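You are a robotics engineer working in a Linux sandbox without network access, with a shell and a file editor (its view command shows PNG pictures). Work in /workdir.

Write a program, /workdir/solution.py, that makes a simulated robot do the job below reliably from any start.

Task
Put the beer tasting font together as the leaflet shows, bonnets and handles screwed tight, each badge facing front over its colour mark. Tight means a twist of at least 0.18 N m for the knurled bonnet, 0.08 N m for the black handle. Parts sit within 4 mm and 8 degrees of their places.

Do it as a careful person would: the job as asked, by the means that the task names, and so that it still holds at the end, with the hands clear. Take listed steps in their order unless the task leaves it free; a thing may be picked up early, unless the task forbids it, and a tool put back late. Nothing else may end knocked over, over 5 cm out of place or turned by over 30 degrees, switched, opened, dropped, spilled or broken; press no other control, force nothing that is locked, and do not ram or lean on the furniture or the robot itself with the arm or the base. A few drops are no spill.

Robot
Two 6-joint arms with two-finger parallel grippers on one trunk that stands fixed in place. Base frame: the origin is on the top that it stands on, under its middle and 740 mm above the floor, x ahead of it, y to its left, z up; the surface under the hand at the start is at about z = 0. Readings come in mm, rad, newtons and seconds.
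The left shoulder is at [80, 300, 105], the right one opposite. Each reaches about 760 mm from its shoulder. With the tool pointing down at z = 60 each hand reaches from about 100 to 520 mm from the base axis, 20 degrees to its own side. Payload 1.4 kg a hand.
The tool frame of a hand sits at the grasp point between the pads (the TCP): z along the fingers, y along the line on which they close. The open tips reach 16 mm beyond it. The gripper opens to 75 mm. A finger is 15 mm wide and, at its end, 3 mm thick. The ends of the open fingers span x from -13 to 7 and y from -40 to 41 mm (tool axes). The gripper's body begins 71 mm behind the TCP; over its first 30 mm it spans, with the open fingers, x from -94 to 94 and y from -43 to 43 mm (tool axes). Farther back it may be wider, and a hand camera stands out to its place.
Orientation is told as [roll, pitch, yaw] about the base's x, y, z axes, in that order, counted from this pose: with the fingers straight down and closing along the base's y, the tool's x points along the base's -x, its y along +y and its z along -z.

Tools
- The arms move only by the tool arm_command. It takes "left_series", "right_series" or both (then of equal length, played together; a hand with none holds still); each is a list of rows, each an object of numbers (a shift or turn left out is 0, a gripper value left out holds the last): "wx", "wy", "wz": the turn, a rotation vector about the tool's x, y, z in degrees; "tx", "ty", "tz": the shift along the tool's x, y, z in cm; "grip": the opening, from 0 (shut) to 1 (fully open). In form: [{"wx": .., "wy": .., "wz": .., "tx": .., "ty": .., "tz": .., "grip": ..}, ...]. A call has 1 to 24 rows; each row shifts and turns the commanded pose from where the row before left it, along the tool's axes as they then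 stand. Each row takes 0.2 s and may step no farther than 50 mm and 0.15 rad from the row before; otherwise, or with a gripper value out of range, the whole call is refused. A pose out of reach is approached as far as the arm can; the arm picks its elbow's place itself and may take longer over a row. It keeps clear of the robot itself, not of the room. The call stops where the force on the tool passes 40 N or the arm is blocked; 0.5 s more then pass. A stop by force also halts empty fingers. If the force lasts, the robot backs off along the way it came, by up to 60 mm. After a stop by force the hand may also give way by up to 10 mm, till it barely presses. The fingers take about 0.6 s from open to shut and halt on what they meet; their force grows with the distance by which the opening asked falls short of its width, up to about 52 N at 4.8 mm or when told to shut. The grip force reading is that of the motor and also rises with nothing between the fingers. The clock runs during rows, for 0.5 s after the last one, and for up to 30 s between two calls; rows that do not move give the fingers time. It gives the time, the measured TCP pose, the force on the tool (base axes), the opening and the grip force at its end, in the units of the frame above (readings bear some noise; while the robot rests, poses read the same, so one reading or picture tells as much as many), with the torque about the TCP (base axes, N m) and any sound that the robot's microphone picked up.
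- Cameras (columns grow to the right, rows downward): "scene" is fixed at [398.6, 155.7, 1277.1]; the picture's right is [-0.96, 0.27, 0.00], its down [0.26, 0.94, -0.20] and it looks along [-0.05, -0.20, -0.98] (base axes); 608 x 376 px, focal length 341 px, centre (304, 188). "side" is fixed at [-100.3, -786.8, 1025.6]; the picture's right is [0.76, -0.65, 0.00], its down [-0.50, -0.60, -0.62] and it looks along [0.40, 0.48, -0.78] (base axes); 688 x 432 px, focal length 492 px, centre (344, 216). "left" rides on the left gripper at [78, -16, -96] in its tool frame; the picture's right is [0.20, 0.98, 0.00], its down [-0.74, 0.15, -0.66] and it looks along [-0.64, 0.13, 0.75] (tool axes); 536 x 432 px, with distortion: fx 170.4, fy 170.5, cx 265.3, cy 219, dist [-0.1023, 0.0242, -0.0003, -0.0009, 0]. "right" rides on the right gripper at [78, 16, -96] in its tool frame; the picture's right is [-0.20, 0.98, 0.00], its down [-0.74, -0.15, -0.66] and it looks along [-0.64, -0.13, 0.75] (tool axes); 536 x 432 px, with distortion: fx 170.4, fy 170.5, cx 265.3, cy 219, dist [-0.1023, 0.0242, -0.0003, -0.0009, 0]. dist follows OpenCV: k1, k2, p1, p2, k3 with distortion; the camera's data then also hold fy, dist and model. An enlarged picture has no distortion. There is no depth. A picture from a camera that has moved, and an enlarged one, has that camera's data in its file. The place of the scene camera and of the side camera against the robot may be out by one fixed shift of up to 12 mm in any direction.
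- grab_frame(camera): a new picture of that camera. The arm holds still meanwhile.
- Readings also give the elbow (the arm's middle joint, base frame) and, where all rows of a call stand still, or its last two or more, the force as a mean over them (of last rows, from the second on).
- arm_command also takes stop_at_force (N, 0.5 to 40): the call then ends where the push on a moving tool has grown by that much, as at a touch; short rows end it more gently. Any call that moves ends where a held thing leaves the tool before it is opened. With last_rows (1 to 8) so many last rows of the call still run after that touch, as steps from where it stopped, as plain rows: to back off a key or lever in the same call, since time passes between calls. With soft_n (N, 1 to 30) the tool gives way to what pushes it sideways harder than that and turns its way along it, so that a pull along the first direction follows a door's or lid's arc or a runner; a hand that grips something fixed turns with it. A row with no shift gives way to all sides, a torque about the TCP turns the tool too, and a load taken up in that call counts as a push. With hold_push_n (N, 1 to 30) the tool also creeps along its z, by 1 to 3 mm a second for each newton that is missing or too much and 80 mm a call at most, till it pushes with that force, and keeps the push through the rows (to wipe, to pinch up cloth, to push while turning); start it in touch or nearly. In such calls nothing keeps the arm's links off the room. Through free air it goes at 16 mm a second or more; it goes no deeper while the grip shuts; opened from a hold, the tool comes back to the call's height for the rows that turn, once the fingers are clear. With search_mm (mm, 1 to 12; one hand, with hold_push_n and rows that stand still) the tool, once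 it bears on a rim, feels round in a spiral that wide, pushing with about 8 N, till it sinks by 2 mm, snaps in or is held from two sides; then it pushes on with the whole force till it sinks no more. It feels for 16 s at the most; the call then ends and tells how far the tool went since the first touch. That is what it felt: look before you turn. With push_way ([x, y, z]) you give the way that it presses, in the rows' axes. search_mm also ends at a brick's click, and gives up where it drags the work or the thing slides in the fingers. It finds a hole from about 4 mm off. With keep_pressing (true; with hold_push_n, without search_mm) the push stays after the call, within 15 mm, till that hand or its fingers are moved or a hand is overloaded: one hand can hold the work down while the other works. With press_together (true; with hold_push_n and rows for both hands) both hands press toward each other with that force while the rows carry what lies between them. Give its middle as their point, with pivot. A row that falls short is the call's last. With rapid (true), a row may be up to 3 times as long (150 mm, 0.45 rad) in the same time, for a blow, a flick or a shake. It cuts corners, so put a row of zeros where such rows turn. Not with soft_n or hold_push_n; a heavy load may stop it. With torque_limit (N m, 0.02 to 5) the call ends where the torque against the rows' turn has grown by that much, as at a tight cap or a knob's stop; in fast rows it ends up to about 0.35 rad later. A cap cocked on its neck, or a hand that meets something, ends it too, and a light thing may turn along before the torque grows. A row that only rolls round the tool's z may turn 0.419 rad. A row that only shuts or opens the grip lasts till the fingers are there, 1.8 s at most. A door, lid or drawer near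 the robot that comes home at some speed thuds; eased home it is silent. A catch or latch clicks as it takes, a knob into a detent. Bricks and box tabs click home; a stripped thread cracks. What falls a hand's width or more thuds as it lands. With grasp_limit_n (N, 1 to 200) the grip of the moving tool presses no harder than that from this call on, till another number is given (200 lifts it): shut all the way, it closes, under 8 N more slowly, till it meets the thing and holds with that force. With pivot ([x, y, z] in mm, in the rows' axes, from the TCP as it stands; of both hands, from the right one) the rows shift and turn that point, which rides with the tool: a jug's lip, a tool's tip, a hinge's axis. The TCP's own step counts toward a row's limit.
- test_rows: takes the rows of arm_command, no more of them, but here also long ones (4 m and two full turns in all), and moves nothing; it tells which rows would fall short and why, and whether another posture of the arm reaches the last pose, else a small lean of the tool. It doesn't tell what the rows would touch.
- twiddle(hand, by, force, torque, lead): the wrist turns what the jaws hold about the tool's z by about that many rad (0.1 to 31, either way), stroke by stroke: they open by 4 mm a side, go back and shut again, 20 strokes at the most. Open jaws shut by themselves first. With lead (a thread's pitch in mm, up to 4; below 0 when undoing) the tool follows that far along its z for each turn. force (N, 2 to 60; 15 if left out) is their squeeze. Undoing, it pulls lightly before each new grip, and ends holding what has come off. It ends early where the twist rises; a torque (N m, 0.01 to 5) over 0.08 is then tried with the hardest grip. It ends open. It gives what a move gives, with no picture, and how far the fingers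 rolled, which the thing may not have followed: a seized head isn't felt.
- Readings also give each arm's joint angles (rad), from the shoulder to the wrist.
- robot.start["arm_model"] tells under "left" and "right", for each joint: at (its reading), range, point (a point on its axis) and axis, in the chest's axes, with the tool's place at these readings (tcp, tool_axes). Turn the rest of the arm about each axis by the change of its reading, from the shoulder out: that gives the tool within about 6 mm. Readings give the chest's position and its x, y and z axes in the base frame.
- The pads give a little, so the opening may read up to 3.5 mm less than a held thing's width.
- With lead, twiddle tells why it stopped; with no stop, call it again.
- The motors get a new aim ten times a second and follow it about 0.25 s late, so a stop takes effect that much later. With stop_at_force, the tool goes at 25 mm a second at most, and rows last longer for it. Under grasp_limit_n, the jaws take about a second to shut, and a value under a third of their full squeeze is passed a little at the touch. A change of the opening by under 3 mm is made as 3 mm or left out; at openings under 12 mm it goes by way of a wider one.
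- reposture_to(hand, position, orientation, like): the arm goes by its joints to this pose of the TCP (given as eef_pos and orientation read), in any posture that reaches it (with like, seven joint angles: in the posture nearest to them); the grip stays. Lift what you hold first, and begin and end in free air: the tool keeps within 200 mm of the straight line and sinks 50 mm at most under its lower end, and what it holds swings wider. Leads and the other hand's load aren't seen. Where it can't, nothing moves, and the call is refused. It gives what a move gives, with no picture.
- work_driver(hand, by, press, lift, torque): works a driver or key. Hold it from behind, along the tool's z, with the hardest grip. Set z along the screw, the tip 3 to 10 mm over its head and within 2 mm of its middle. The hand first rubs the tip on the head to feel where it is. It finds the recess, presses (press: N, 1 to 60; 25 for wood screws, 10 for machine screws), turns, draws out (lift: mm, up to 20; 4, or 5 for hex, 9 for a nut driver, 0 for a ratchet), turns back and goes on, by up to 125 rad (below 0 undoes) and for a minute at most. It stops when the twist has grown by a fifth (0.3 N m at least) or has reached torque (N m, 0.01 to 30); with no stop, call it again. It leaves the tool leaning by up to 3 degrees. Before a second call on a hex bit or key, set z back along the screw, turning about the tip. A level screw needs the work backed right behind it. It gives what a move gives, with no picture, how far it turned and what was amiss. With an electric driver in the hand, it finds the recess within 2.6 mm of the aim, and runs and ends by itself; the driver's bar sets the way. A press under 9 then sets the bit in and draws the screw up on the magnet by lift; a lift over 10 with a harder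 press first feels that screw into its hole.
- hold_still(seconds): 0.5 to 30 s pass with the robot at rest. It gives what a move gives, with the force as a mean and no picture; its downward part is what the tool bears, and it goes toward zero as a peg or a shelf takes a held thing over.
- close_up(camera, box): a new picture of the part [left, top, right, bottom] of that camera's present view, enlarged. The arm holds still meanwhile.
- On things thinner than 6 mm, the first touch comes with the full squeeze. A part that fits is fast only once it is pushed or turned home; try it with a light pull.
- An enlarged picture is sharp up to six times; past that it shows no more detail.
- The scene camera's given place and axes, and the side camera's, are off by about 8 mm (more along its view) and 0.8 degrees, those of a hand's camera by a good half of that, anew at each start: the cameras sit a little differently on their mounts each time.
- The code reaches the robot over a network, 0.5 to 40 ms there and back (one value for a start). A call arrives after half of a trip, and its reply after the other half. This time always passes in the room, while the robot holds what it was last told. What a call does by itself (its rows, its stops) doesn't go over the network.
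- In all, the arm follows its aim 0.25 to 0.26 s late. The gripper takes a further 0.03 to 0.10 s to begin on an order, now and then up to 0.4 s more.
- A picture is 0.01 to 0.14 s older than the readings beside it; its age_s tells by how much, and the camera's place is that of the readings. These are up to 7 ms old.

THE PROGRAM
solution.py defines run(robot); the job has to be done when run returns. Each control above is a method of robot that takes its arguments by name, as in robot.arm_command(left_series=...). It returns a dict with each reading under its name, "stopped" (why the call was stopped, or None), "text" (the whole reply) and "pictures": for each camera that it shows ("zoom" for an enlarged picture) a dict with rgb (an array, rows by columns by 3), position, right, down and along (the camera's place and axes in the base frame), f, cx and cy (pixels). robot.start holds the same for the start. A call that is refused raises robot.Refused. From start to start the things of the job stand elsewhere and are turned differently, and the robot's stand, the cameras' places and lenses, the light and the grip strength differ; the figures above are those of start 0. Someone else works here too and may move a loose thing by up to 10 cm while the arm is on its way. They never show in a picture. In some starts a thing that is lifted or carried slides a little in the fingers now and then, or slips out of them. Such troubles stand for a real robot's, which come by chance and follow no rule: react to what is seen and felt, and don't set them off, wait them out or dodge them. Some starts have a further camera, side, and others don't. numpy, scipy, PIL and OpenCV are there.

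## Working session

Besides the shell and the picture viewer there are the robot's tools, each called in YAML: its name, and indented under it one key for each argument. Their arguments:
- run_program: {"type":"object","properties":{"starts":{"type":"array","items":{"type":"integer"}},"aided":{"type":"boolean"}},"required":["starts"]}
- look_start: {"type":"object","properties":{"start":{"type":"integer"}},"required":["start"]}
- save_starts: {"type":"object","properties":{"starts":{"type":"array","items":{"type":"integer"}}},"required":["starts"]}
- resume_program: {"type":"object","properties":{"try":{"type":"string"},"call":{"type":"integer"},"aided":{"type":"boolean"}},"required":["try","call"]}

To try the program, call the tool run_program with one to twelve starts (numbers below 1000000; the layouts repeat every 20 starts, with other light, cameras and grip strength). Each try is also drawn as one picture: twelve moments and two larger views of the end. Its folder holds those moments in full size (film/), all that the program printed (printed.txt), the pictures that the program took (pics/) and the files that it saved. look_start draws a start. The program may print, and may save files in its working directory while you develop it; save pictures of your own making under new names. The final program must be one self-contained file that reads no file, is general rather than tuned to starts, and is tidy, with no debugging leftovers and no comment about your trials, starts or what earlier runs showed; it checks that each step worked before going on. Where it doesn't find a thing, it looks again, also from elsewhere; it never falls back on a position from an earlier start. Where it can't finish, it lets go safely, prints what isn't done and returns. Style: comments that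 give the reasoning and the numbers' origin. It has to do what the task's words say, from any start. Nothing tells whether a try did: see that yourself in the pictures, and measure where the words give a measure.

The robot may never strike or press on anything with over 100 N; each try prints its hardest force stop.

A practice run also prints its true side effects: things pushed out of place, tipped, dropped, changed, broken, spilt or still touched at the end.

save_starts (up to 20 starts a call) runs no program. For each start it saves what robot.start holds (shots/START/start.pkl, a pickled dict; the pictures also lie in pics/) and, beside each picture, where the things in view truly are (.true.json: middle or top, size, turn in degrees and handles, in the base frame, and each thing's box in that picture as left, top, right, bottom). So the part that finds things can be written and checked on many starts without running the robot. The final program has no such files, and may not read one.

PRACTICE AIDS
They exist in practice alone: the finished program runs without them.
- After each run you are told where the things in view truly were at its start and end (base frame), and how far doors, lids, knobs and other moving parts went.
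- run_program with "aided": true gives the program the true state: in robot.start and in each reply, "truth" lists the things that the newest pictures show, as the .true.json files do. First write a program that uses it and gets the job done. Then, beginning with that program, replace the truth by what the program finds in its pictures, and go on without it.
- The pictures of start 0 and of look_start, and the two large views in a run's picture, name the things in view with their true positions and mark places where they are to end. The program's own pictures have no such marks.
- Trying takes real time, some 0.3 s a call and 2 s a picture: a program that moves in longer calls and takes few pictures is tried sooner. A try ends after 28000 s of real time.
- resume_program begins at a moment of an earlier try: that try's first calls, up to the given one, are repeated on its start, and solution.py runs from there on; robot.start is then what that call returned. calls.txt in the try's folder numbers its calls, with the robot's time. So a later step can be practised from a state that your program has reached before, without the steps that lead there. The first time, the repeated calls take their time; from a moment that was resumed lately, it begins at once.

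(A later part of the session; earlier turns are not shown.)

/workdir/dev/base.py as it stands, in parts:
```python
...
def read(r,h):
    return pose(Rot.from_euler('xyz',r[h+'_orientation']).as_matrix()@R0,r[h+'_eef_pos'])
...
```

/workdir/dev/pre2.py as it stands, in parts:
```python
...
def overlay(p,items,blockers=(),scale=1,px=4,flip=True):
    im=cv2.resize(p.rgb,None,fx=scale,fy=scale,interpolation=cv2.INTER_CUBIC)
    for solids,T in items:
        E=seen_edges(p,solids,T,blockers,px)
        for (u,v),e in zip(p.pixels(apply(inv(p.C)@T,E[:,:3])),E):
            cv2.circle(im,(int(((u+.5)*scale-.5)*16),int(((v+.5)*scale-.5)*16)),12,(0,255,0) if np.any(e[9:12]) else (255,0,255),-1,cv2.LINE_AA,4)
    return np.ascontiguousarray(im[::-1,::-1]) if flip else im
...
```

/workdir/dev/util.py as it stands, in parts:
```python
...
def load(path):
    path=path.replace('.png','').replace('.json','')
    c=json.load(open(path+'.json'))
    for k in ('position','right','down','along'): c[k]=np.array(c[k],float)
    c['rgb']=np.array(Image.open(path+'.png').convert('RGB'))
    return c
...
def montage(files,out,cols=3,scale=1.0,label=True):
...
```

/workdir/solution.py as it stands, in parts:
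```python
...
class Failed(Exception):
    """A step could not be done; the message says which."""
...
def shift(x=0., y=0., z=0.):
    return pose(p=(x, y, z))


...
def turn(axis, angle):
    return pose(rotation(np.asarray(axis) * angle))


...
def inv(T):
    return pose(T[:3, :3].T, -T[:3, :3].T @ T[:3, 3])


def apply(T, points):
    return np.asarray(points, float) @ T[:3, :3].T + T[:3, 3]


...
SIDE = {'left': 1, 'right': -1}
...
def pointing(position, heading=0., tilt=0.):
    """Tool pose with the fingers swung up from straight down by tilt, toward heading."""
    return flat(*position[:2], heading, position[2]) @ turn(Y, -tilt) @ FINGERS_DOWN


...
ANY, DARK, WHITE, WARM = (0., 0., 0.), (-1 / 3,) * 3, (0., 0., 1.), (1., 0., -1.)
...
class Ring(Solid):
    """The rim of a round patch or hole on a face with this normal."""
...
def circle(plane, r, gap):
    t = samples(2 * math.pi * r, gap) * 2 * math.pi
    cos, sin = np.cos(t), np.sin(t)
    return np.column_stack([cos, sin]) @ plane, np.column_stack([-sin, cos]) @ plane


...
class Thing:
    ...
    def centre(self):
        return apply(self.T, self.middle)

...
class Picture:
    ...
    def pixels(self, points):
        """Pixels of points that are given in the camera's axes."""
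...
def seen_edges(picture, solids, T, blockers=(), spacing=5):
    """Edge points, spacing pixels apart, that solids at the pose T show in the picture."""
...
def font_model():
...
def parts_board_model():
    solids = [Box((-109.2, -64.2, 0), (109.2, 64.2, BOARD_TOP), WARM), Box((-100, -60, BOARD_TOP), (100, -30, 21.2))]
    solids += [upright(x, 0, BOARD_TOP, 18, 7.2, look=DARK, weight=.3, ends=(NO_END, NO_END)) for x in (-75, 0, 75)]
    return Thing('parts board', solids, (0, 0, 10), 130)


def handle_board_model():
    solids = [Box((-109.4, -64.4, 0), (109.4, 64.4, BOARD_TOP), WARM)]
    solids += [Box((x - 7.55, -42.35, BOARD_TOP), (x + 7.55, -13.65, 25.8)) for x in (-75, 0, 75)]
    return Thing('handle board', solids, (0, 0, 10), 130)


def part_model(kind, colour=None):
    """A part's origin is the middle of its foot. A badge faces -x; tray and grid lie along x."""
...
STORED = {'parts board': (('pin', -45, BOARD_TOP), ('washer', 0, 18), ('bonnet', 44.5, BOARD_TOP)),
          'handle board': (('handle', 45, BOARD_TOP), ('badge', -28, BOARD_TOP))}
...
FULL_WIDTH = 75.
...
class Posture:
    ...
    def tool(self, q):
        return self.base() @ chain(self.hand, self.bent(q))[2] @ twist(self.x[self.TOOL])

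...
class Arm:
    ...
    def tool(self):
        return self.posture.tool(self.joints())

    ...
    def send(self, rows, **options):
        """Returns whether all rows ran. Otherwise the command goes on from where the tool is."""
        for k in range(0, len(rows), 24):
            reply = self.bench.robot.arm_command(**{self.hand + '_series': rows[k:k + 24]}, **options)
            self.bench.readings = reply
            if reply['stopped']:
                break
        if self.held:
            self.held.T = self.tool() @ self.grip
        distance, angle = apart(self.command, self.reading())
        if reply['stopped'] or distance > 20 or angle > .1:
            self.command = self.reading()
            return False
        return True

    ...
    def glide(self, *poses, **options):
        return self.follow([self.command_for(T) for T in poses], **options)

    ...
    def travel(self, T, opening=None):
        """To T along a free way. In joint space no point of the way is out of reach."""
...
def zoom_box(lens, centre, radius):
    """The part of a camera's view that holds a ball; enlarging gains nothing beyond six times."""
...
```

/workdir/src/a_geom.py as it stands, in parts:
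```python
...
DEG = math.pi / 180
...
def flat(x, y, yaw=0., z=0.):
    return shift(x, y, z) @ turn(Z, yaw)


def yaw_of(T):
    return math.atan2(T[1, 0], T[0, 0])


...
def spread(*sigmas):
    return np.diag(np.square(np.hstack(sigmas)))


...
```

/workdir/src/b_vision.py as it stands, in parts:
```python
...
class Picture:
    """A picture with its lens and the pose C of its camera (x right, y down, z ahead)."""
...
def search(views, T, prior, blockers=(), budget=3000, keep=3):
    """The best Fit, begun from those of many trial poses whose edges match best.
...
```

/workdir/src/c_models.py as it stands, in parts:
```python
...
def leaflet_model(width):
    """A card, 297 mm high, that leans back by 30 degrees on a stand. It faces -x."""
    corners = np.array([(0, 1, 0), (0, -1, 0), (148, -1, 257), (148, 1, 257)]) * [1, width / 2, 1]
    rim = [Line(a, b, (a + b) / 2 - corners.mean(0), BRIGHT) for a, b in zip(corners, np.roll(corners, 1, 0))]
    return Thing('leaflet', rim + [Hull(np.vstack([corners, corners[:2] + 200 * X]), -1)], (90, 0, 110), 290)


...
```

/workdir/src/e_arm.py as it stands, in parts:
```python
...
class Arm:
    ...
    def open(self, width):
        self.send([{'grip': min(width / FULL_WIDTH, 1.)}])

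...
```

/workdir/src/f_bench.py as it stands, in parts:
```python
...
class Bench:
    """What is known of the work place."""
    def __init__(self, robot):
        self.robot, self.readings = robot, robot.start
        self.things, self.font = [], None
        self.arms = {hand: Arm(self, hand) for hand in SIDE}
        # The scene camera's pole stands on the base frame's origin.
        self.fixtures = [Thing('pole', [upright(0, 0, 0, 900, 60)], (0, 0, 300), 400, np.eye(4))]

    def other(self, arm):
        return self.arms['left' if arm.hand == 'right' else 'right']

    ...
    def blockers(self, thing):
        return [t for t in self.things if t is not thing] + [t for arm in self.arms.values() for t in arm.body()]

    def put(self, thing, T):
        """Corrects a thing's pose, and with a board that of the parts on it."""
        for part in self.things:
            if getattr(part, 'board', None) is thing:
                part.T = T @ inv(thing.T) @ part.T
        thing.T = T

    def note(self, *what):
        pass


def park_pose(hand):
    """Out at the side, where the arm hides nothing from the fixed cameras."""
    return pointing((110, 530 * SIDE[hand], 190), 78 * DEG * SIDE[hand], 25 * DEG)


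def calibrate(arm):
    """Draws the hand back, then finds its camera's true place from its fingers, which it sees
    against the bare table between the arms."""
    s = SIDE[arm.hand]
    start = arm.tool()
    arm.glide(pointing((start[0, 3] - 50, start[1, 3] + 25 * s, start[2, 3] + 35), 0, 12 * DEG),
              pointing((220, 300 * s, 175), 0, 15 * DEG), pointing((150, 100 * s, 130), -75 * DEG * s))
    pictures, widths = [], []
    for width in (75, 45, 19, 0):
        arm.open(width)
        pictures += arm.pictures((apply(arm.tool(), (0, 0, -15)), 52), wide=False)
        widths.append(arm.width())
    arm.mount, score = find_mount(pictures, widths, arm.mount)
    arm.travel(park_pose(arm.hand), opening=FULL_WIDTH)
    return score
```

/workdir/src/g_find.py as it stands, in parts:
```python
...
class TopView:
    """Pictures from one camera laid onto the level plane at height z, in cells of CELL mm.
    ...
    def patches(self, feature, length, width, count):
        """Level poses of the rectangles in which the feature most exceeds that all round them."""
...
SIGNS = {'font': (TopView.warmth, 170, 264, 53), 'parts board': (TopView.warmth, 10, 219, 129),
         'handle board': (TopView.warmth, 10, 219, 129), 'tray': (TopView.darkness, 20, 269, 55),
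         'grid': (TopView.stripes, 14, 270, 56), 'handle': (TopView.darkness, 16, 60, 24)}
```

View /tmp/a.png

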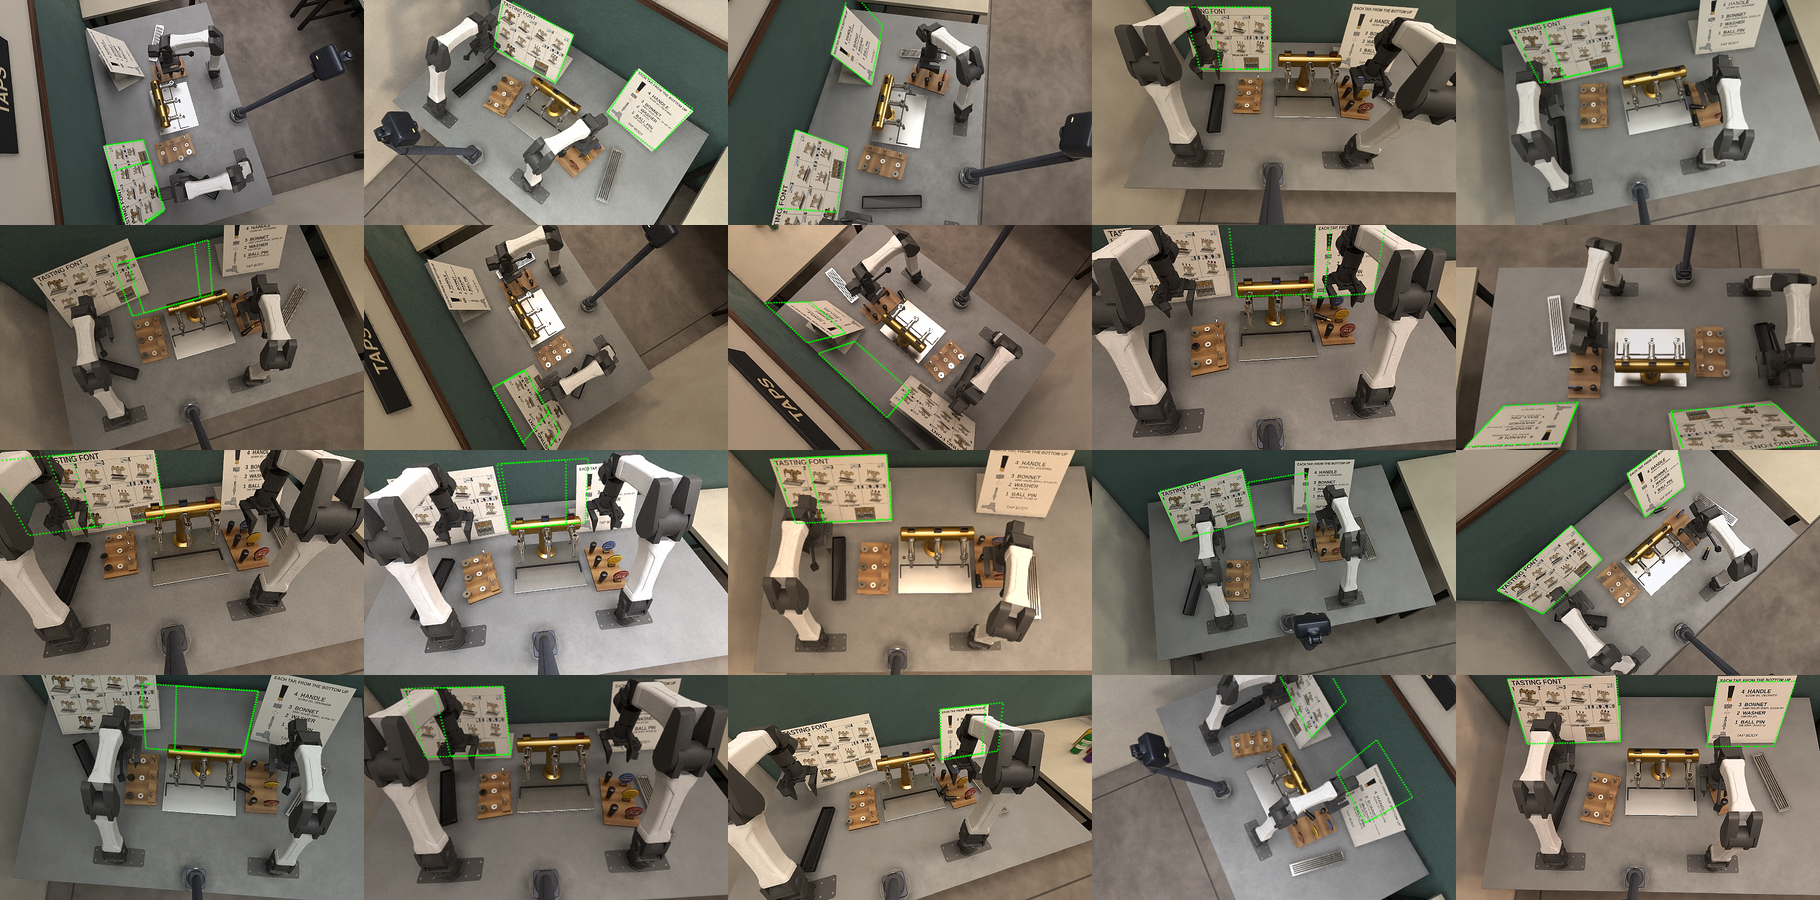

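```bash
cd /workdir; cat > /tmp/t.py <<'E'
exec(open('dev/pre2.py').read())
class Rb: pass
ims=[]
for k in range(20):
    r=Rb();r.start=pickle.load(open(f'shots/{k}/start.pkl','rb'));b=Bench(r)
    p=Picture(r.start['pictures']['scene']);t0=time.time()
    s=f'{k}';items=[]
    fits=[(search([(p,th.solids)],flat(580,y-200*0,yaw),spread(45,60,5,.01,.01,.07),b.blockers(None),keep=1),th) for th in (leaflet_model(420),leaflet_model(297)) for y in (-550,-350,-100,150,350) for yaw in (-.2,0,.2)]
    for n in range(2):
        best,th=max(fits,key=lambda f:f[0].hits*f[0].score**2);items.append((th.solids,best.T))
        fits=[f for f in fits if f[1] is not th and abs(f[0].T[1,3]-best.T[1,3])>340]
        s+=f' | {best.T[:2,3].round()} {yaw_of(best.T)/DEG:.0f} {best.score:.2f}'
    print(s,f'{time.time()-t0:.0f}s')
    ims.append(overlay(p,items,flip=False))
montage(ims,'/tmp/a.png',5,.6)
E
python /tmp/t.py
```

```text
0 | [ 542. -546.] 14 0.80 | [595. 211.] 3 0.56 2s
1 | [533. 152.] 9 0.45 | [ 565. -509.] -10 0.41 2s
2 | [ 539. -578.] 1 0.63 | [550. 146.] 10 0.38 2s
3 | [552. 236.] 1 0.75 | [ 577. -505.] -10 0.66 1s
4 | [597. 166.] 2 0.64 | [ 570. -568.] -3 0.65 2s
5 | [612. 322.] 10 0.70 | [ 549. -115.] -0 0.38 2s
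6 | [537. 283.] 1 0.57 | [ 536. -417.] -3 0.41 2s
7 | [560. -96.] 0 0.49 | [ 576. -540.] 1 0.29 2s
8 | [ 571. -379.] 2 0.77 | [577. 360.] 9 0.53 1s
9 | [ 543. -603.] 3 0.90 | [540. 117.] 8 0.75 2s
10 | [ 596. -201.] 0 0.59 | [548. 299.] 1 0.34 1s
11 | [537. 253.] 8 0.71 | [ 569. -100.] -0 0.39 2s
12 | [576. 236.] 2 0.58 | [ 597. -486.] -9 0.40 2s
13 | [594. 212.] 8 0.75 | [ 569. -369.] -10 0.50 2s
14 | [ 608. -412.] -3 0.91 | [586. 287.] 2 0.77 2s
15 | [ 574. -425.] -10 0.62 | [601. 318.] 10 0.45 2s
16 | [584. 290.] 0 0.76 | [ 650. -102.] 1 0.30 1s
17 | [ 580. -565.] -1 0.91 | [604. 161.] 10 0.72 1s
18 | [464. 200.] -1 0.65 | [ 540. -143.] -12 0.16 2s
19 | [563. 267.] 2 0.69 | [ 576. -480.] 0 0.51 2s
```

View /tmp/a.png

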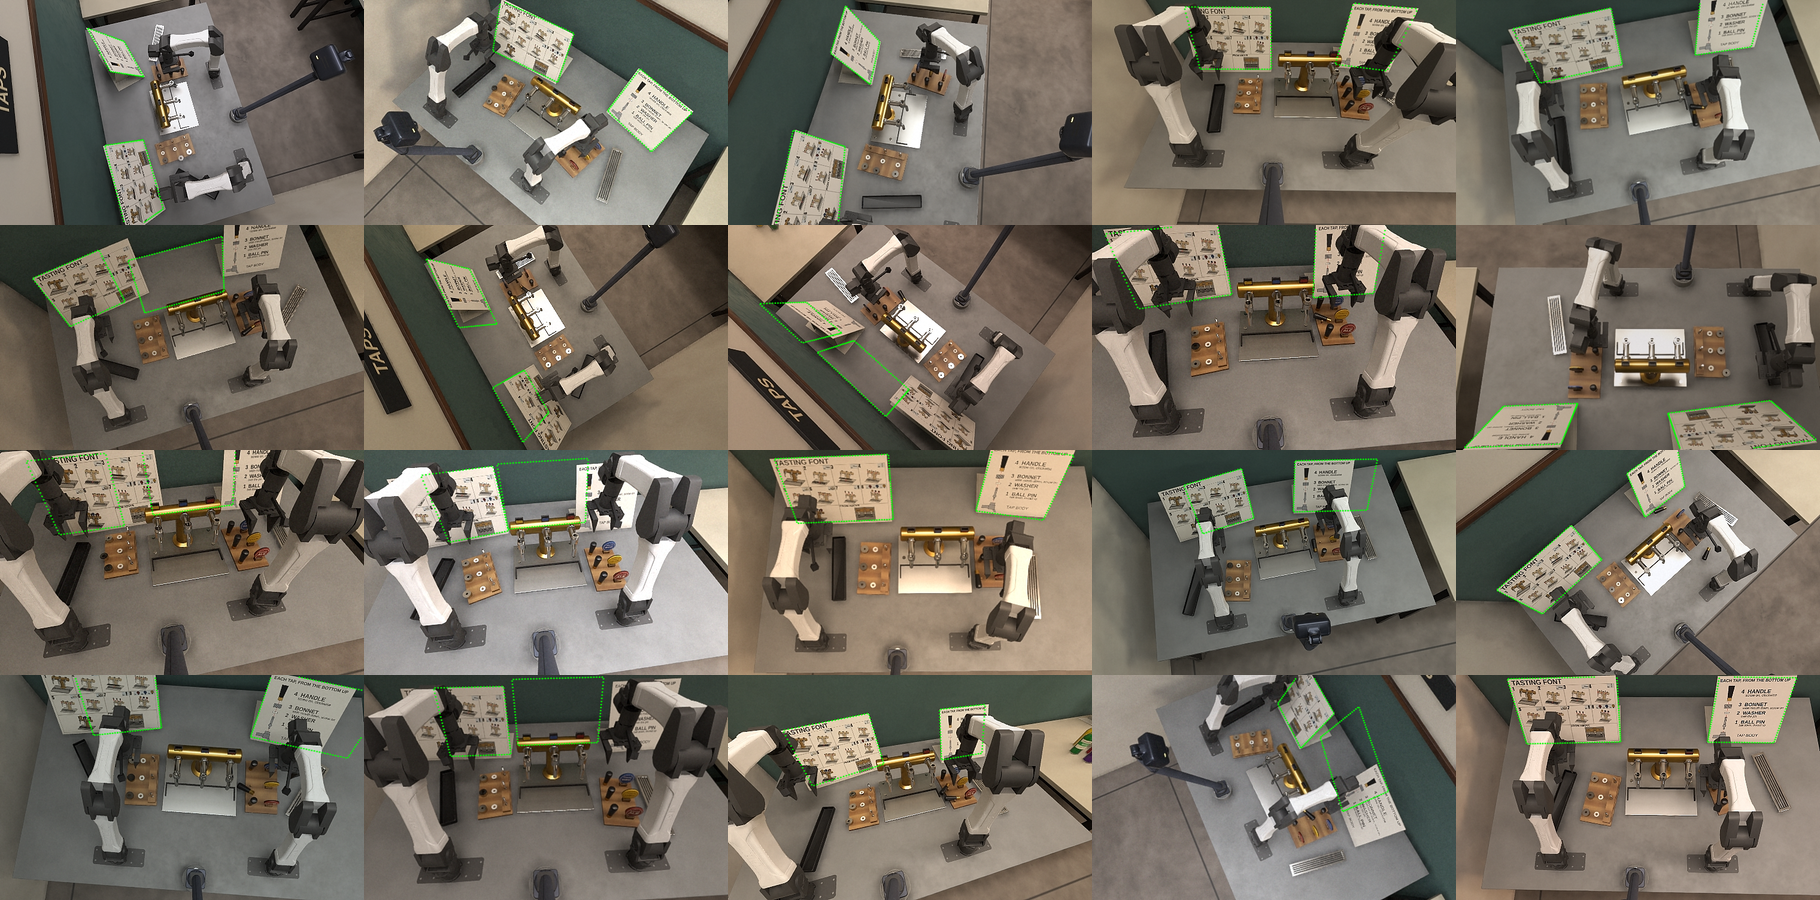

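```bash
cd /workdir; cat >> src/g_find.py <<'E'
LEVEL_DOUBT = spread(7, 7, 2, .004, .004, .05)


def most_central(pictures, point):
    return min(pictures, key=lambda p: np.abs(p.pixels(apply(inv(p.C), point)) / p.size - .5).max())


def candidates(bench, thing, pictures, count):
    feature, z, length, width = SIGNS[getattr(thing, 'kind', thing.name)]
    view = TopView(pictures, z, bench.blockers(thing))
    return view.patches(feature(view), length, width, count)


def facing_robot(T):
    return T if T[0, 0] > 0 else T @ turn(Z, math.pi)


def find_font(bench):
    """The font defines the world; the fixed cameras' poses are corrected to agree with it."""
    font = font_model()
    for camera, pictures in bench.overview().items():
        trials = [facing_robot(T @ turn(Z, math.pi / 2)) for T in candidates(bench, font, pictures, 2)]
        fits = [search([(most_central(pictures, T[:3, 3]), font.solids)], T, spread(9, 9, 12, .012, .012, .04),
                       bench.blockers(font)) for T in (trials if font.T is None else [font.T])]
        fit = max(fits, key=lambda fit: fit.hits)
        bench.note(camera, font, [most_central(pictures, fit.T[:3, 3])], fit)
        if fit.score < .35:
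            del bench.cameras[camera]
            continue
        if font.T is None:
            font.T = flat(*fit.T[:2, 3], yaw_of(fit.T))
        bench.cameras[camera][:] = font.T @ inv(fit.T) @ bench.cameras[camera]
    if font.T is None:
        raise Failed('the font is not to be seen')
    bench.font = font
    bench.things.append(font)


def find_leaflets(bench, views):
    """The two cards stand behind the work. They matter only as things not to knock over."""
    fits = [(search([(pictures[0], card.solids) for pictures in views.values()], flat(580, y, yaw),
                    spread(45, 60, 5, .01, .01, .07), bench.blockers(card), keep=1), card)
            for card in map(leaflet_model, (420, 297)) for y in (-550, -350, -100, 150, 350) for yaw in (-.2, 0, .2)]
    while fits:
        fit, card = max(fits, key=lambda pair: pair[0].hits * pair[0].score)
        card.T = flat(*fit.T[:2, 3], yaw_of(fit.T))
        bench.note('scene', card, views['scene'][:1], fit)
        bench.things.append(card)
        fits = [(f, c) for f, c in fits if c is not card and abs(f.T[1, 3] - fit.T[1, 3]) > 340]


def find(bench, thing, views, telltales=()):
    """Looks for a board, the tray or the grid on the table. Returns whether it was found."""
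    fits = []
    for pictures in views.values():
        for T in candidates(bench, thing, pictures, 3):
            if all(math.dist(T[:2, 3], other.centre()[:2]) > 70 for other in bench.things if other is not thing):
                shown = [(most_central(p, T[:3, 3]), thing.solids + list(telltales)) for p in views.values()]
                fits.append((search(shown, facing_robot(T), LEVEL_DOUBT, bench.blockers(thing), keep=2), shown))
    if not fits:
        return False
    fit, shown = max(fits, key=lambda pair: pair[0].hits * pair[0].score ** 2)
    bench.note('scene', thing, [p for p, _ in shown], fit)
    if fit.score < .45:
        return False
    bench.put(thing, flat(*fit.T[:2, 3], yaw_of(fit.T)))
    return True


def survey(bench):
    for arm in bench.arms.values():
        start, s = arm.tool()[:3, 3], SIDE[arm.hand]
        # The hands start over the low things; back and outward leads away from the font.
        arm.glide(pointing(start + [-50, 25 * s, 35], 0, 12 * DEG),
                  pointing((200, 520 * s, 185), 55 * DEG * s, 20 * DEG), park_pose(arm.hand))
    find_font(bench)
    views = bench.overview()
    find_leaflets(bench, views)
    washers = [Ring((x, 0, 23), Z, 10.45, WHITE, 3.) for x in (-75, 0, 75)]
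    for thing, telltales in ((parts_board_model(), washers), (handle_board_model(), ()),
                             (part_model('tray'), ()), (part_model('grid'), ())):
        if not find(bench, thing, views, telltales):
            raise Failed(f'the {thing.name} is not to be seen')
        for kind, y, z in STORED.get(thing.name, ()):
            for x in (-75, 0, 75):
                part = part_model(kind)
                part.board = thing
                bench.put(part, thing.T @ shift(x, y, z))
E
python - <<'E'
s=open('/workdir/src/f_bench.py').read()
s=s.replace('''        self.arms = {hand''','''        self.cameras = {name: Picture(data).C for name, data in robot.start['pictures'].items() if name not in SIDE}
        self.arms = {hand''')
s=s.replace('''        thing.T = T

''','''        thing.T = T
        if thing not in self.things:
            self.things.append(thing)

    def overview(self):
        """From each fixed camera, the wide picture and three enlarged ones that cover the table."""
        views = {}
        for name, C in self.cameras.items():
            wide = Picture(self.robot.grab_frame(camera=name)['pictures'][name], C)
            boxes = [zoom_box(wide, (370, y, 30), 290) for y in (300, -130, -540)]
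            views[name] = [wide] + [Picture(self.robot.close_up(camera=name, box=box)['pictures']['zoom'], C) for box in boxes]
        return views

''')
s=s.replace("pointing((110, 530 * SIDE[hand], 190), 78 * DEG * SIDE[hand], 25 * DEG)","pointing((40, 610 * SIDE[hand], 190), 94 * DEG * SIDE[hand], 25 * DEG)")
s=s.replace('''    """Draws the hand back, then finds its camera's true place from its fingers, which it sees
    against the bare table between the arms."""
    s = SIDE[arm.hand]
    start = arm.tool()
    arm.glide(pointing((start[0, 3] - 50, start[1, 3] + 25 * s, start[2, 3] + 35), 0, 12 * DEG),
              pointing((220, 300 * s, 175), 0, 15 * DEG), pointing((150, 100 * s, 130), -75 * DEG * s))
''','''    """Finds the hand camera's true place from the fingers, which it sees against the bare table
    between the arms."""
    s = SIDE[arm.hand]
    arm.travel(pointing((150, 100 * s, 130), -75 * DEG * s))
''')
s=s.replace("    arm.travel(park_pose(arm.hand), opening=FULL_WIDTH)\n","")
open('/workdir/src/f_bench.py','w').write(s)
s=open('/workdir/src/g_find.py').read()
s=s.replace('''def find_font(bench):''','''def find_font(bench, views):''').replace("in bench.overview().items():","in list(views.items()):").replace("del bench.cameras[camera]","del bench.cameras[camera], views[camera]")
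s=s.replace('''    find_font(bench)
    views = bench.overview()
''','''    views = bench.overview()
    find_font(bench, views)
''').replace('''    bench.font = font
    bench.things.append(font)''','''    bench.font = font
    bench.put(font, font.T)''')
s=s.replace("return min(pictures, key=lambda p:","return min(pictures[1:] or pictures, key=lambda p:")
open('/workdir/src/g_find.py','w').write(s)
E
cat > dev/harness.py <<'E'


# ---------------------------------------------------------------- practice harness (not in the final program)
import pickle, time, traceback, os
np.set_printoptions(precision=2, suppress=True, linewidth=200)
class Spy:
    def __init__(s, robot, n=0):
        s._r, s.n, s.log, s.start, s.Refused, s.truth = robot, n, [], robot.start, robot.Refused, robot.start.get('truth')
    def __getattr__(s, k):
        f = getattr(s._r, k)
        def call(**kw):
            s.n += 1
            r = f(**kw)
            if r.get('truth'): s.truth = r['truth']
            s.log.append((s.n, k, kw, {a: b for a, b in r.items() if a != 'pictures'}))
            if k == 'arm_command' and r['stopped']: LOG('stopped', r['stopped'])
            return r
        return call
class Pk(pickle.Pickler):
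    def persistent_id(s, o):
        if isinstance(o, Spy): return 'robot'
        if isinstance(o, type) and globals().get(o.__name__) is o and o.__module__ == Bench.__module__: return o.__name__
class Upk(pickle.Unpickler):
    def persistent_load(s, k): return SPY if k == 'robot' else globals()[k]
def checkpoint(b):
    r = b.readings; b.readings = {k: v for k, v in r.items() if k != 'pictures'}
    for a in b.arms.values(): a.lens.cache = {}
    with open(f'ck{SPY.n}.pkl', 'wb') as f: Pk(f).dump(b)
    LOG('checkpoint', SPY.n)
def restore(path):
    SPY.n = int(path.split('ck')[-1].split('.')[0])
    return Upk(open('/workdir/runs/' + path, 'rb')).load()
def LOG(*a):
    with open('log.txt', 'a') as f: print(f'[{SPY.n}]', *a, file=f)
def draw(p, items, blockers=(), px=5):
    im = np.ascontiguousarray(p.rgb).copy()
    for solids, T in items:
        E = seen_edges(p, solids, T, blockers, px)
        for (u, v), e in zip(p.pixels(apply(inv(p.C) @ T, E[:, :3])), E):
            cv2.circle(im, (int(u * 16), int(v * 16)), 12, (0, 255, 0) if np.any(e[9:12]) else (255, 0, 255), -1, cv2.LINE_AA, 4)
    return im
NOTES = [0]
def note(self, camera, thing, pictures, fit):
    NOTES[0] += 1
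    LOG('fit', NOTES[0], camera, thing.name, f'{fit.score:.2f} {fit.hits:.0f} x', fit.x[:3], fit.x[3:] / DEG, 'sd', np.sqrt(np.diag(fit.cov))[:3])
    os.makedirs('fits', exist_ok=True)
    bl = self.blockers(thing)
    ims = [draw(p, [(thing.solids, fit.T)], bl) for p in pictures]
    h = max(i.shape[0] for i in ims)
    im = np.hstack([np.pad(i[::-1, ::-1] if camera in SIDE else i, ((0, h - len(i)), (0, 0), (0, 0))) for i in ims])
    cv2.imwrite(f'fits/{NOTES[0]:03d}_{SPY.n}_{camera}_{thing.name.replace(" ", "")}.jpg', im[..., ::-1], [1, 92])
    if KEEP:
        ps = []
        for p in pictures:
            q = Picture.__new__(Picture); q.__dict__ = {**p.__dict__, 'cache': {}, 'C': p.C.copy()}; ps.append(q)
        with open(f'fits/{NOTES[0]:03d}.pkl', 'wb') as f: Pk(f).dump(dict(pictures=ps, thing=thing, T=fit.T, x=fit.x, blockers=bl))
KEEP = True
Bench.note = note
def truth(*names):
    SPY.grab_frame(camera='scene')
    for t in SPY.truth or ():
        if any(n in t['name'] for n in names): LOG('  truth', t['name'], t['centre'], 'yaw', t.get('yaw'), 'tilt', t.get('tilt'), t.get('foot_top_z'))
real_run = globals().get('run')
def run(robot):
    global SPY
    SPY = Spy(robot)
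    try: (globals().get('experiment') or real_run)(SPY)
    except Exception: LOG(traceback.format_exc()); print(traceback.format_exc()[-600:])
    finally: pickle.dump(SPY.log, open('calls.pkl', 'wb'))
E
cat > mk <<'E'
#!/bin/sh
cd /workdir; cat src/*.py dev/harness.py "$@" > solution.py; python -m py_compile solution.py
E
chmod +x mk
cat > dev/e8.py <<'E'
def experiment(robot):
    b=Bench(robot)
    real=b.overview
    def keep():
        v=real();pickle.dump({k:[p.__dict__ for p in ps] for k,ps in v.items()},open('views.pkl','wb'));pickle.dump({k:v for k,v in b.readings.items() if k!='pictures'},open('read.pkl','wb'));return v
    b.overview=keep
    survey(b);del b.overview
    for h in ('right','left'):
        a=b.arms[h];LOG('calib',calibrate(a));a.travel(park_pose(h),opening=75)
    checkpoint(b)
E
./mk dev/e8.py
```

```text
(no output)
```

run_program:
  starts: [0,7,11,18]
  aided: true

```text
start 0: the program ran to its end; ended at 79 s after 34 calls; force stops 0; side effects: none; picture: runs/011_start0/film.png
truly, at the start (base frame, mm): ball pin middle [359.0, 50.0, 43.0], turned -86.0 degrees; nylon washer middle [357.0, 95.0, 21.0], turned -86.0 degrees; yellow beer badge middle [338.0, -428.0, 48.0], turned -89.0 degrees; ball pin middle [434.0, 55.0, 43.0], turned -86.0 degrees; nylon washer middle [432.0, 100.0, 21.0], turned -86.0 degrees; blue beer badge middle [413.0, -427.0, 48.0], turned -89.0 degrees; ball pin middle [509.0, 60.0, 43.0], turned -86.0 degrees; nylon washer middle [506.0, 105.0, 21.0], turned -86.0 degrees; red beer badge middle [263.0, -429.0, 48.0], turned -89.0 degrees; narrow drip tray middle [361.0, 325.0, 11.0], turned 136.0 degrees; drip grid middle [372.0, -618.0, 7.0], turned -114.0 degrees; knurled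 bonnet middle [354.0, 139.0, 18.0], turned -86.0 degrees; black handle middle [262.0, -356.0, 48.0], turned -89.0 degrees; knurled bonnet middle [411.0, 161.0, 18.0], turned -167.0 degrees; black handle middle [337.0, -355.0, 48.0], turned -89.0 degrees; knurled bonnet middle [504.0, 149.0, 18.0], turned -86.0 degrees
truly, at the end (base frame, mm): ball pin middle [359.0, 50.0, 43.0], turned -86.0 degrees; nylon washer middle [357.0, 95.0, 21.0], turned -86.0 degrees; yellow beer badge middle [338.0, -428.0, 48.0], turned -89.0 degrees; ball pin middle [434.0, 55.0, 43.0], turned -86.0 degrees; nylon washer middle [432.0, 100.0, 21.0], turned -86.0 degrees; blue beer badge middle [413.0, -427.0, 48.0], turned -89.0 degrees; ball pin middle [509.0, 60.0, 43.0], turned -86.0 degrees; nylon washer middle [506.0, 105.0, 21.0], turned -86.0 degrees; red beer badge middle [263.0, -429.0, 48.0], turned -89.0 degrees; narrow drip tray middle [361.0, 325.0, 11.0], turned 136.0 degrees; drip grid middle [372.0, -618.0, 7.0], turned -114.0 degrees; knurled bonnet middle [354.0, 139.0, 18.0], turned -86.0 degrees; black handle middle [262.0, -356.0, 48.0], turned -89.0 degrees; knurled bonnet middle [411.0, 161.0, 18.0], turned -167.0 degrees; black handle middle [337.0, -355.0, 48.0], turned -89.0 degrees; knurled bonnet middle [504.0, 149.0, 18.0], turned -86.0 degrees

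start 7: the program ran to its end; ended at 81 s after 34 calls; force stops 0; side effects: none; picture: runs/011_start7/film.png
truly, at the start (base frame, mm): ball pin middle [257.0, 115.0, 43.0], turned -97.0 degrees; nylon washer middle [262.0, 160.0, 21.0], turned -97.0 degrees; yellow beer badge middle [329.0, -371.0, 48.0], turned -95.0 degrees; ball pin middle [331.0, 106.0, 43.0], turned -97.0 degrees; nylon washer middle [337.0, 151.0, 21.0], turned -97.0 degrees; blue beer badge middle [404.0, -378.0, 48.0], turned -95.0 degrees; ball pin middle [406.0, 97.0, 43.0], turned -97.0 degrees; nylon washer middle [411.0, 141.0, 21.0], turned -97.0 degrees; red beer badge middle [254.0, -364.0, 48.0], turned -95.0 degrees; narrow drip tray middle [324.0, 298.0, 11.0], turned 7.0 degrees; drip grid middle [391.0, -616.0, 7.0], turned -98.0 degrees; knurled bonnet middle [268.0, 203.0, 18.0], turned -97.0 degrees; black handle middle [204.0, -289.0, 12.0], turned -28.0 degrees; knurled bonnet middle [342.0, 194.0, 18.0], turned -97.0 degrees; black handle middle [336.0, -298.0, 48.0], turned -95.0 degrees; knurled bonnet middle [417.0, 185.0, 18.0], turned -97.0 degrees
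truly, at the end (base frame, mm): ball pin middle [257.0, 115.0, 43.0], turned -97.0 degrees; nylon washer middle [262.0, 160.0, 21.0], turned -97.0 degrees; yellow beer badge middle [329.0, -371.0, 48.0], turned -95.0 degrees; ball pin middle [331.0, 106.0, 43.0], turned -97.0 degrees; nylon washer middle [337.0, 151.0, 21.0], turned -97.0 degrees; blue beer badge middle [404.0, -378.0, 48.0], turned -95.0 degrees; ball pin middle [406.0, 97.0, 43.0], turned -97.0 degrees; nylon washer middle [411.0, 141.0, 21.0], turned -97.0 degrees; red beer badge middle [254.0, -364.0, 48.0], turned -95.0 degrees; narrow drip tray middle [324.0, 298.0, 11.0], turned 7.0 degrees; drip grid middle [391.0, -616.0, 7.0], turned -98.0 degrees; knurled bonnet middle [268.0, 203.0, 18.0], turned -97.0 degrees; black handle middle [204.0, -289.0, 12.0], turned -28.0 degrees; knurled bonnet middle [342.0, 194.0, 18.0], turned -97.0 degrees; black handle middle [336.0, -298.0, 48.0], turned -95.0 degrees; knurled bonnet middle [417.0, 185.0, 18.0], turned -97.0 degrees

start 11: the program ran to its end; ended at 79 s after 34 calls; force stops 0; side effects: none; picture: runs/011_start11/film.png
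truly, at the start (base frame, mm): ball pin middle [242.0, 177.0, 43.0], turned -74.0 degrees; nylon washer middle [229.0, 221.0, 21.0], turned -74.0 degrees; yellow beer badge middle [277.0, -326.0, 48.0], turned -91.0 degrees; ball pin middle [314.0, 199.0, 43.0], turned -74.0 degrees; nylon washer middle [301.0, 242.0, 21.0], turned -74.0 degrees; blue beer badge middle [352.0, -327.0, 48.0], turned -91.0 degrees; ball pin middle [385.0, 220.0, 43.0], turned -74.0 degrees; nylon washer middle [373.0, 263.0, 21.0], turned -74.0 degrees; red beer badge middle [203.0, -324.0, 48.0], turned -91.0 degrees; narrow drip tray middle [270.0, 418.0, 11.0], turned -11.0 degrees; drip grid middle [247.0, -489.0, 7.0], turned 139.0 degrees; knurled bonnet middle [213.0, 278.0, 18.0], turned -118.0 degrees; black handle middle [204.0, -251.0, 48.0], turned -91.0 degrees; knurled bonnet middle [288.0, 284.0, 18.0], turned -74.0 degrees; black handle middle [279.0, -253.0, 48.0], turned -91.0 degrees; knurled bonnet middle [360.0, 305.0, 18.0], turned -74.0 degrees
truly, at the end (base frame, mm): ball pin middle [242.0, 177.0, 43.0], turned -74.0 degrees; nylon washer middle [229.0, 221.0, 21.0], turned -74.0 degrees; yellow beer badge middle [277.0, -326.0, 48.0], turned -91.0 degrees; ball pin middle [314.0, 199.0, 43.0], turned -74.0 degrees; nylon washer middle [301.0, 242.0, 21.0], turned -74.0 degrees; blue beer badge middle [352.0, -327.0, 48.0], turned -91.0 degrees; ball pin middle [385.0, 220.0, 43.0], turned -74.0 degrees; nylon washer middle [373.0, 263.0, 21.0], turned -74.0 degrees; red beer badge middle [203.0, -324.0, 48.0], turned -91.0 degrees; narrow drip tray middle [270.0, 418.0, 11.0], turned -11.0 degrees; drip grid middle [247.0, -489.0, 7.0], turned 139.0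 degrees; knurled bonnet middle [213.0, 278.0, 18.0], turned -118.0 degrees; black handle middle [204.0, -251.0, 48.0], turned -91.0 degrees; knurled bonnet middle [288.0, 284.0, 18.0], turned -74.0 degrees; black handle middle [279.0, -253.0, 48.0], turned -91.0 degrees; knurled bonnet middle [360.0, 305.0, 18.0], turned -74.0 degrees

start 18: the program ran to its end; ended at 80 s after 34 calls; force stops 0; side effects: none; picture: runs/011_start18/film.png
truly, at the start (base frame, mm): ball pin middle [161.0, 152.0, 43.0], turned -105.0 degrees; nylon washer middle [173.0, 196.0, 21.0], turned -105.0 degrees; yellow beer badge middle [323.0, -388.0, 48.0], turned -92.0 degrees; ball pin middle [234.0, 133.0, 43.0], turned -105.0 degrees; nylon washer middle [245.0, 177.0, 21.0], turned -105.0 degrees; blue beer badge middle [398.0, -391.0, 48.0], turned -92.0 degrees; ball pin middle [306.0, 114.0, 43.0], turned -105.0 degrees; nylon washer middle [318.0, 158.0, 21.0], turned -105.0 degrees; red beer badge middle [248.0, -385.0, 48.0], turned -92.0 degrees; narrow drip tray middle [276.0, 374.0, 11.0], turned -172.0 degrees; drip grid middle [272.0, -523.0, 7.0], turned -10.0 degrees; knurled bonnet middle [184.0, 238.0, 18.0], turned -105.0 degrees; black handle middle [251.0, -312.0, 48.0], turned -92.0 degrees; knurled bonnet middle [271.0, 219.0, 18.0], turned 157.0 degrees; black handle middle [339.0, -299.0, 21.0], turned 48.0 degrees; knurled bonnet middle [329.0, 200.0, 18.0], turned -105.0 degrees
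truly, at the end (base frame, mm): ball pin middle [161.0, 152.0, 43.0], turned -105.0 degrees; nylon washer middle [173.0, 196.0, 21.0], turned -105.0 degrees; yellow beer badge middle [323.0, -388.0, 48.0], turned -92.0 degrees; ball pin middle [234.0, 133.0, 43.0], turned -105.0 degrees; nylon washer middle [245.0, 177.0, 21.0], turned -105.0 degrees; blue beer badge middle [398.0, -391.0, 48.0], turned -92.0 degrees; ball pin middle [306.0, 114.0, 43.0], turned -105.0 degrees; nylon washer middle [318.0, 158.0, 21.0], turned -105.0 degrees; red beer badge middle [248.0, -385.0, 48.0], turned -92.0 degrees; narrow drip tray middle [276.0, 374.0, 11.0], turned -172.0 degrees; drip grid middle [272.0, -523.0, 7.0], turned -10.0 degrees; knurled bonnet middle [184.0, 238.0, 18.0], turned -105.0 degrees; black handle middle [251.0, -312.0, 48.0], turned -92.0 degrees; knurled bonnet middle [271.0, 219.0, 18.0], turned 157.0 degrees; black handle middle [339.0, -299.0, 21.0], turned 48.0 degrees; knurled bonnet middle [329.0, 200.0, 18.0], turned -105.0 degrees
```

```bash
cd /workdir; for k in 0 7 11 18; do cut -c1-110 runs/011_start$k/log.txt; done; cat > /tmp/t.py <<'E'
exec(open('dev/pre2.py').read())
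fs=[]
for k in (0,7,11,18):
    f=sorted(glob.glob(f'runs/011_start{k}/fits/*.jpg'));fs+=[np.array(__import__('PIL.Image').Image.open(x))[:376,:608] for x in f if 'leaflet' in x or 'grid' in x or 'handleb' in x]
montage(fs,'/tmp/a.png',4,.7)
E
python /tmp/t.py
```

```text
[10] fit 1 scene font 0.79 342 x [ -0.05 -19.41   6.33] [ 0.02 -0.22  1.54] sd [0.62 1.38 5.17]
[10] fit 2 side font 0.82 441 x [ -2.71 -11.67  -0.54] [0.05 0.34 0.18] sd [1.66 2.45 3.44]
[10] fit 3 scene leaflet 0.59 91 x [-35.97  13.2   -0.22] [-0.2   0.05  3.09] sd [1.61 1.65 2.38]
[10] fit 4 scene leaflet 0.56 90 x [ -14.43 -134.18   -1.6 ] [ 0.13  0.12 -5.51] sd [2.07 2.21 3.02]
[10] fit 5 scene parts board 0.85 368 x [5.55 2.77 0.15] [ 0.01  0.   -2.14] sd [0.78 0.55 0.93]
[10] fit 6 scene handle board 0.82 221 x [ 2.51  2.25 -0.28] [ 0.01 -0.    0.21] sd [0.79 0.65 1.23]
[10] fit 7 scene tray 0.88 186 x [-0.69 -3.02 -0.25] [-0.02 -0.    0.59] sd [1.28 0.75 1.19]
[10] fit 8 scene grid 0.82 288 x [ 3.62 -2.12  0.02] [0.   0.01 2.03] sd [1.1  0.67 1.71]
[20] calib 0.5265644981187946
[32] calib 0.6537387191490516
[34] checkpoint 34
[10] fit 1 scene font 0.74 320 x [-3.24 -0.91 -1.86] [ 0.11  0.52 -1.73] sd [1.2  1.04 5.02]
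[10] fit 2 side font 0.40 218 x [10.64 -7.27  6.96] [0.08 0.2  0.11] sd [3.58 1.35 7.04]
[10] fit 3 scene leaflet 0.45 76 x [-64.92 130.02  -0.06] [-0.07 -0.02  3.91] sd [1.94 1.72 3.33]
[10] fit 4 scene leaflet 0.29 43 x [ -64.14 -106.18    0.18] [-0.05  0.01  1.74] sd [3.51 4.17 4.36]
[10] fit 5 scene parts board 0.62 321 x [ 1.73 -0.24  0.24] [ 0.   -0.01 -1.41] sd [1.08 0.6  1.86]
[10] fit 6 scene handle board 0.69 212 x [-1.4  -0.39  0.09] [ 0.   -0.    0.15] sd [0.79 0.9  1.73]
[10] fit 7 scene tray 0.71 151 x [0.33 0.52 0.12] [-0.    0.   -1.14] sd [2.18 0.7  1.96]
[10] fit 8 scene grid 0.62 219 x [-2.72  2.95  0.28] [-0.   -0.01 -1.27] sd [2.08 0.55 1.68]
[20] calib 0.517785993078006
[32] calib 0.4866454357795611
[34] checkpoint 34
[10] fit 1 scene font 0.80 384 x [17.67 -2.36  0.86] [-0.27  0.23  1.7 ] sd [0.78 0.64 1.16]
[10] fit 2 side font 0.72 194 x [ 6.31  8.04 24.9 ] [-0.02 -0.   -0.05] sd [3.36 4.06 1.63]
[10] fit 3 scene leaflet 0.57 83 x [-84.19 -36.62   2.22] [-0.12 -0.06 -1.55] sd [2.51 1.44 1.85]
[10] fit 4 scene leaflet 0.47 46 x [-63.67 -27.1   -0.24] [ 0.08 -0.01 -1.62] sd [4.45 2.2  2.92]
[10] fit 5 scene parts board 0.80 357 x [1.06 0.19 2.37] [-0.01  0.08  0.28] sd [0.79 0.36 0.73]
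[10] fit 6 scene handle board 0.59 146 x [ 2.23 -2.67 -0.65] [ 0.   -0.01 -1.12] sd [0.78 0.63 0.78]
[10] fit 7 scene tray 1.00 28 x [-0.    0.01  0.  ] [-0.   -0.    0.27] sd [7.   0.9  1.99]
[10] fit 8 scene grid 0.69 190 x [ 1.   -5.72 -1.32] [-0.01 -0.01  0.67] sd [1.18 0.5  0.48]
[20] calib 0.43177979113036424
[32] calib 0.4778990383694567
[34] checkpoint 34
[10] fit 1 scene font 0.82 362 x [-2.62 -7.03 -0.91] [ 0.17  0.25 -1.72] sd [1.1  1.87 6.07]
[10] fit 2 side font 0.46 96 x [ 9.98 -5.17  6.07] [-0.01  0.1   0.39] sd [4.98 6.08 5.5 ]
[10] fit 3 scene leaflet 0.53 81 x [-80.72 -51.1   -0.1 ] [0.07 0.02 3.96] sd [2.61 1.91 3.24]
[10] fit 4 scene leaflet 0.58 67 x [-91.39 -77.34  -1.7 ] [ 0.15  0.04 -0.14] sd [3.57 3.67 3.38]
[10] fit 5 scene parts board 0.78 412 x [ 0.35  3.29 -0.91] [ 0.02 -0.    1.28] sd [1.   1.05 1.26]
[10] fit 6 scene handle board 0.73 146 x [0.86 1.41 0.2 ] [ 0.   -0.01 -1.98] sd [1.06 0.98 1.85]
[10] fit 7 scene tray 0.73 153 x [-0.14  3.45 -0.81] [0. 0. 0.] sd [2.02 1.61 1.78]
[10] fit 8 scene grid 0.77 246 x [ 3.63 -1.62  0.97] [-0.   -0.01 -1.26] sd [1.77 0.61 1.32]
[20] calib 0.4883695001647654
[32] calib 0.47729173774831707
[34] checkpoint 34
```

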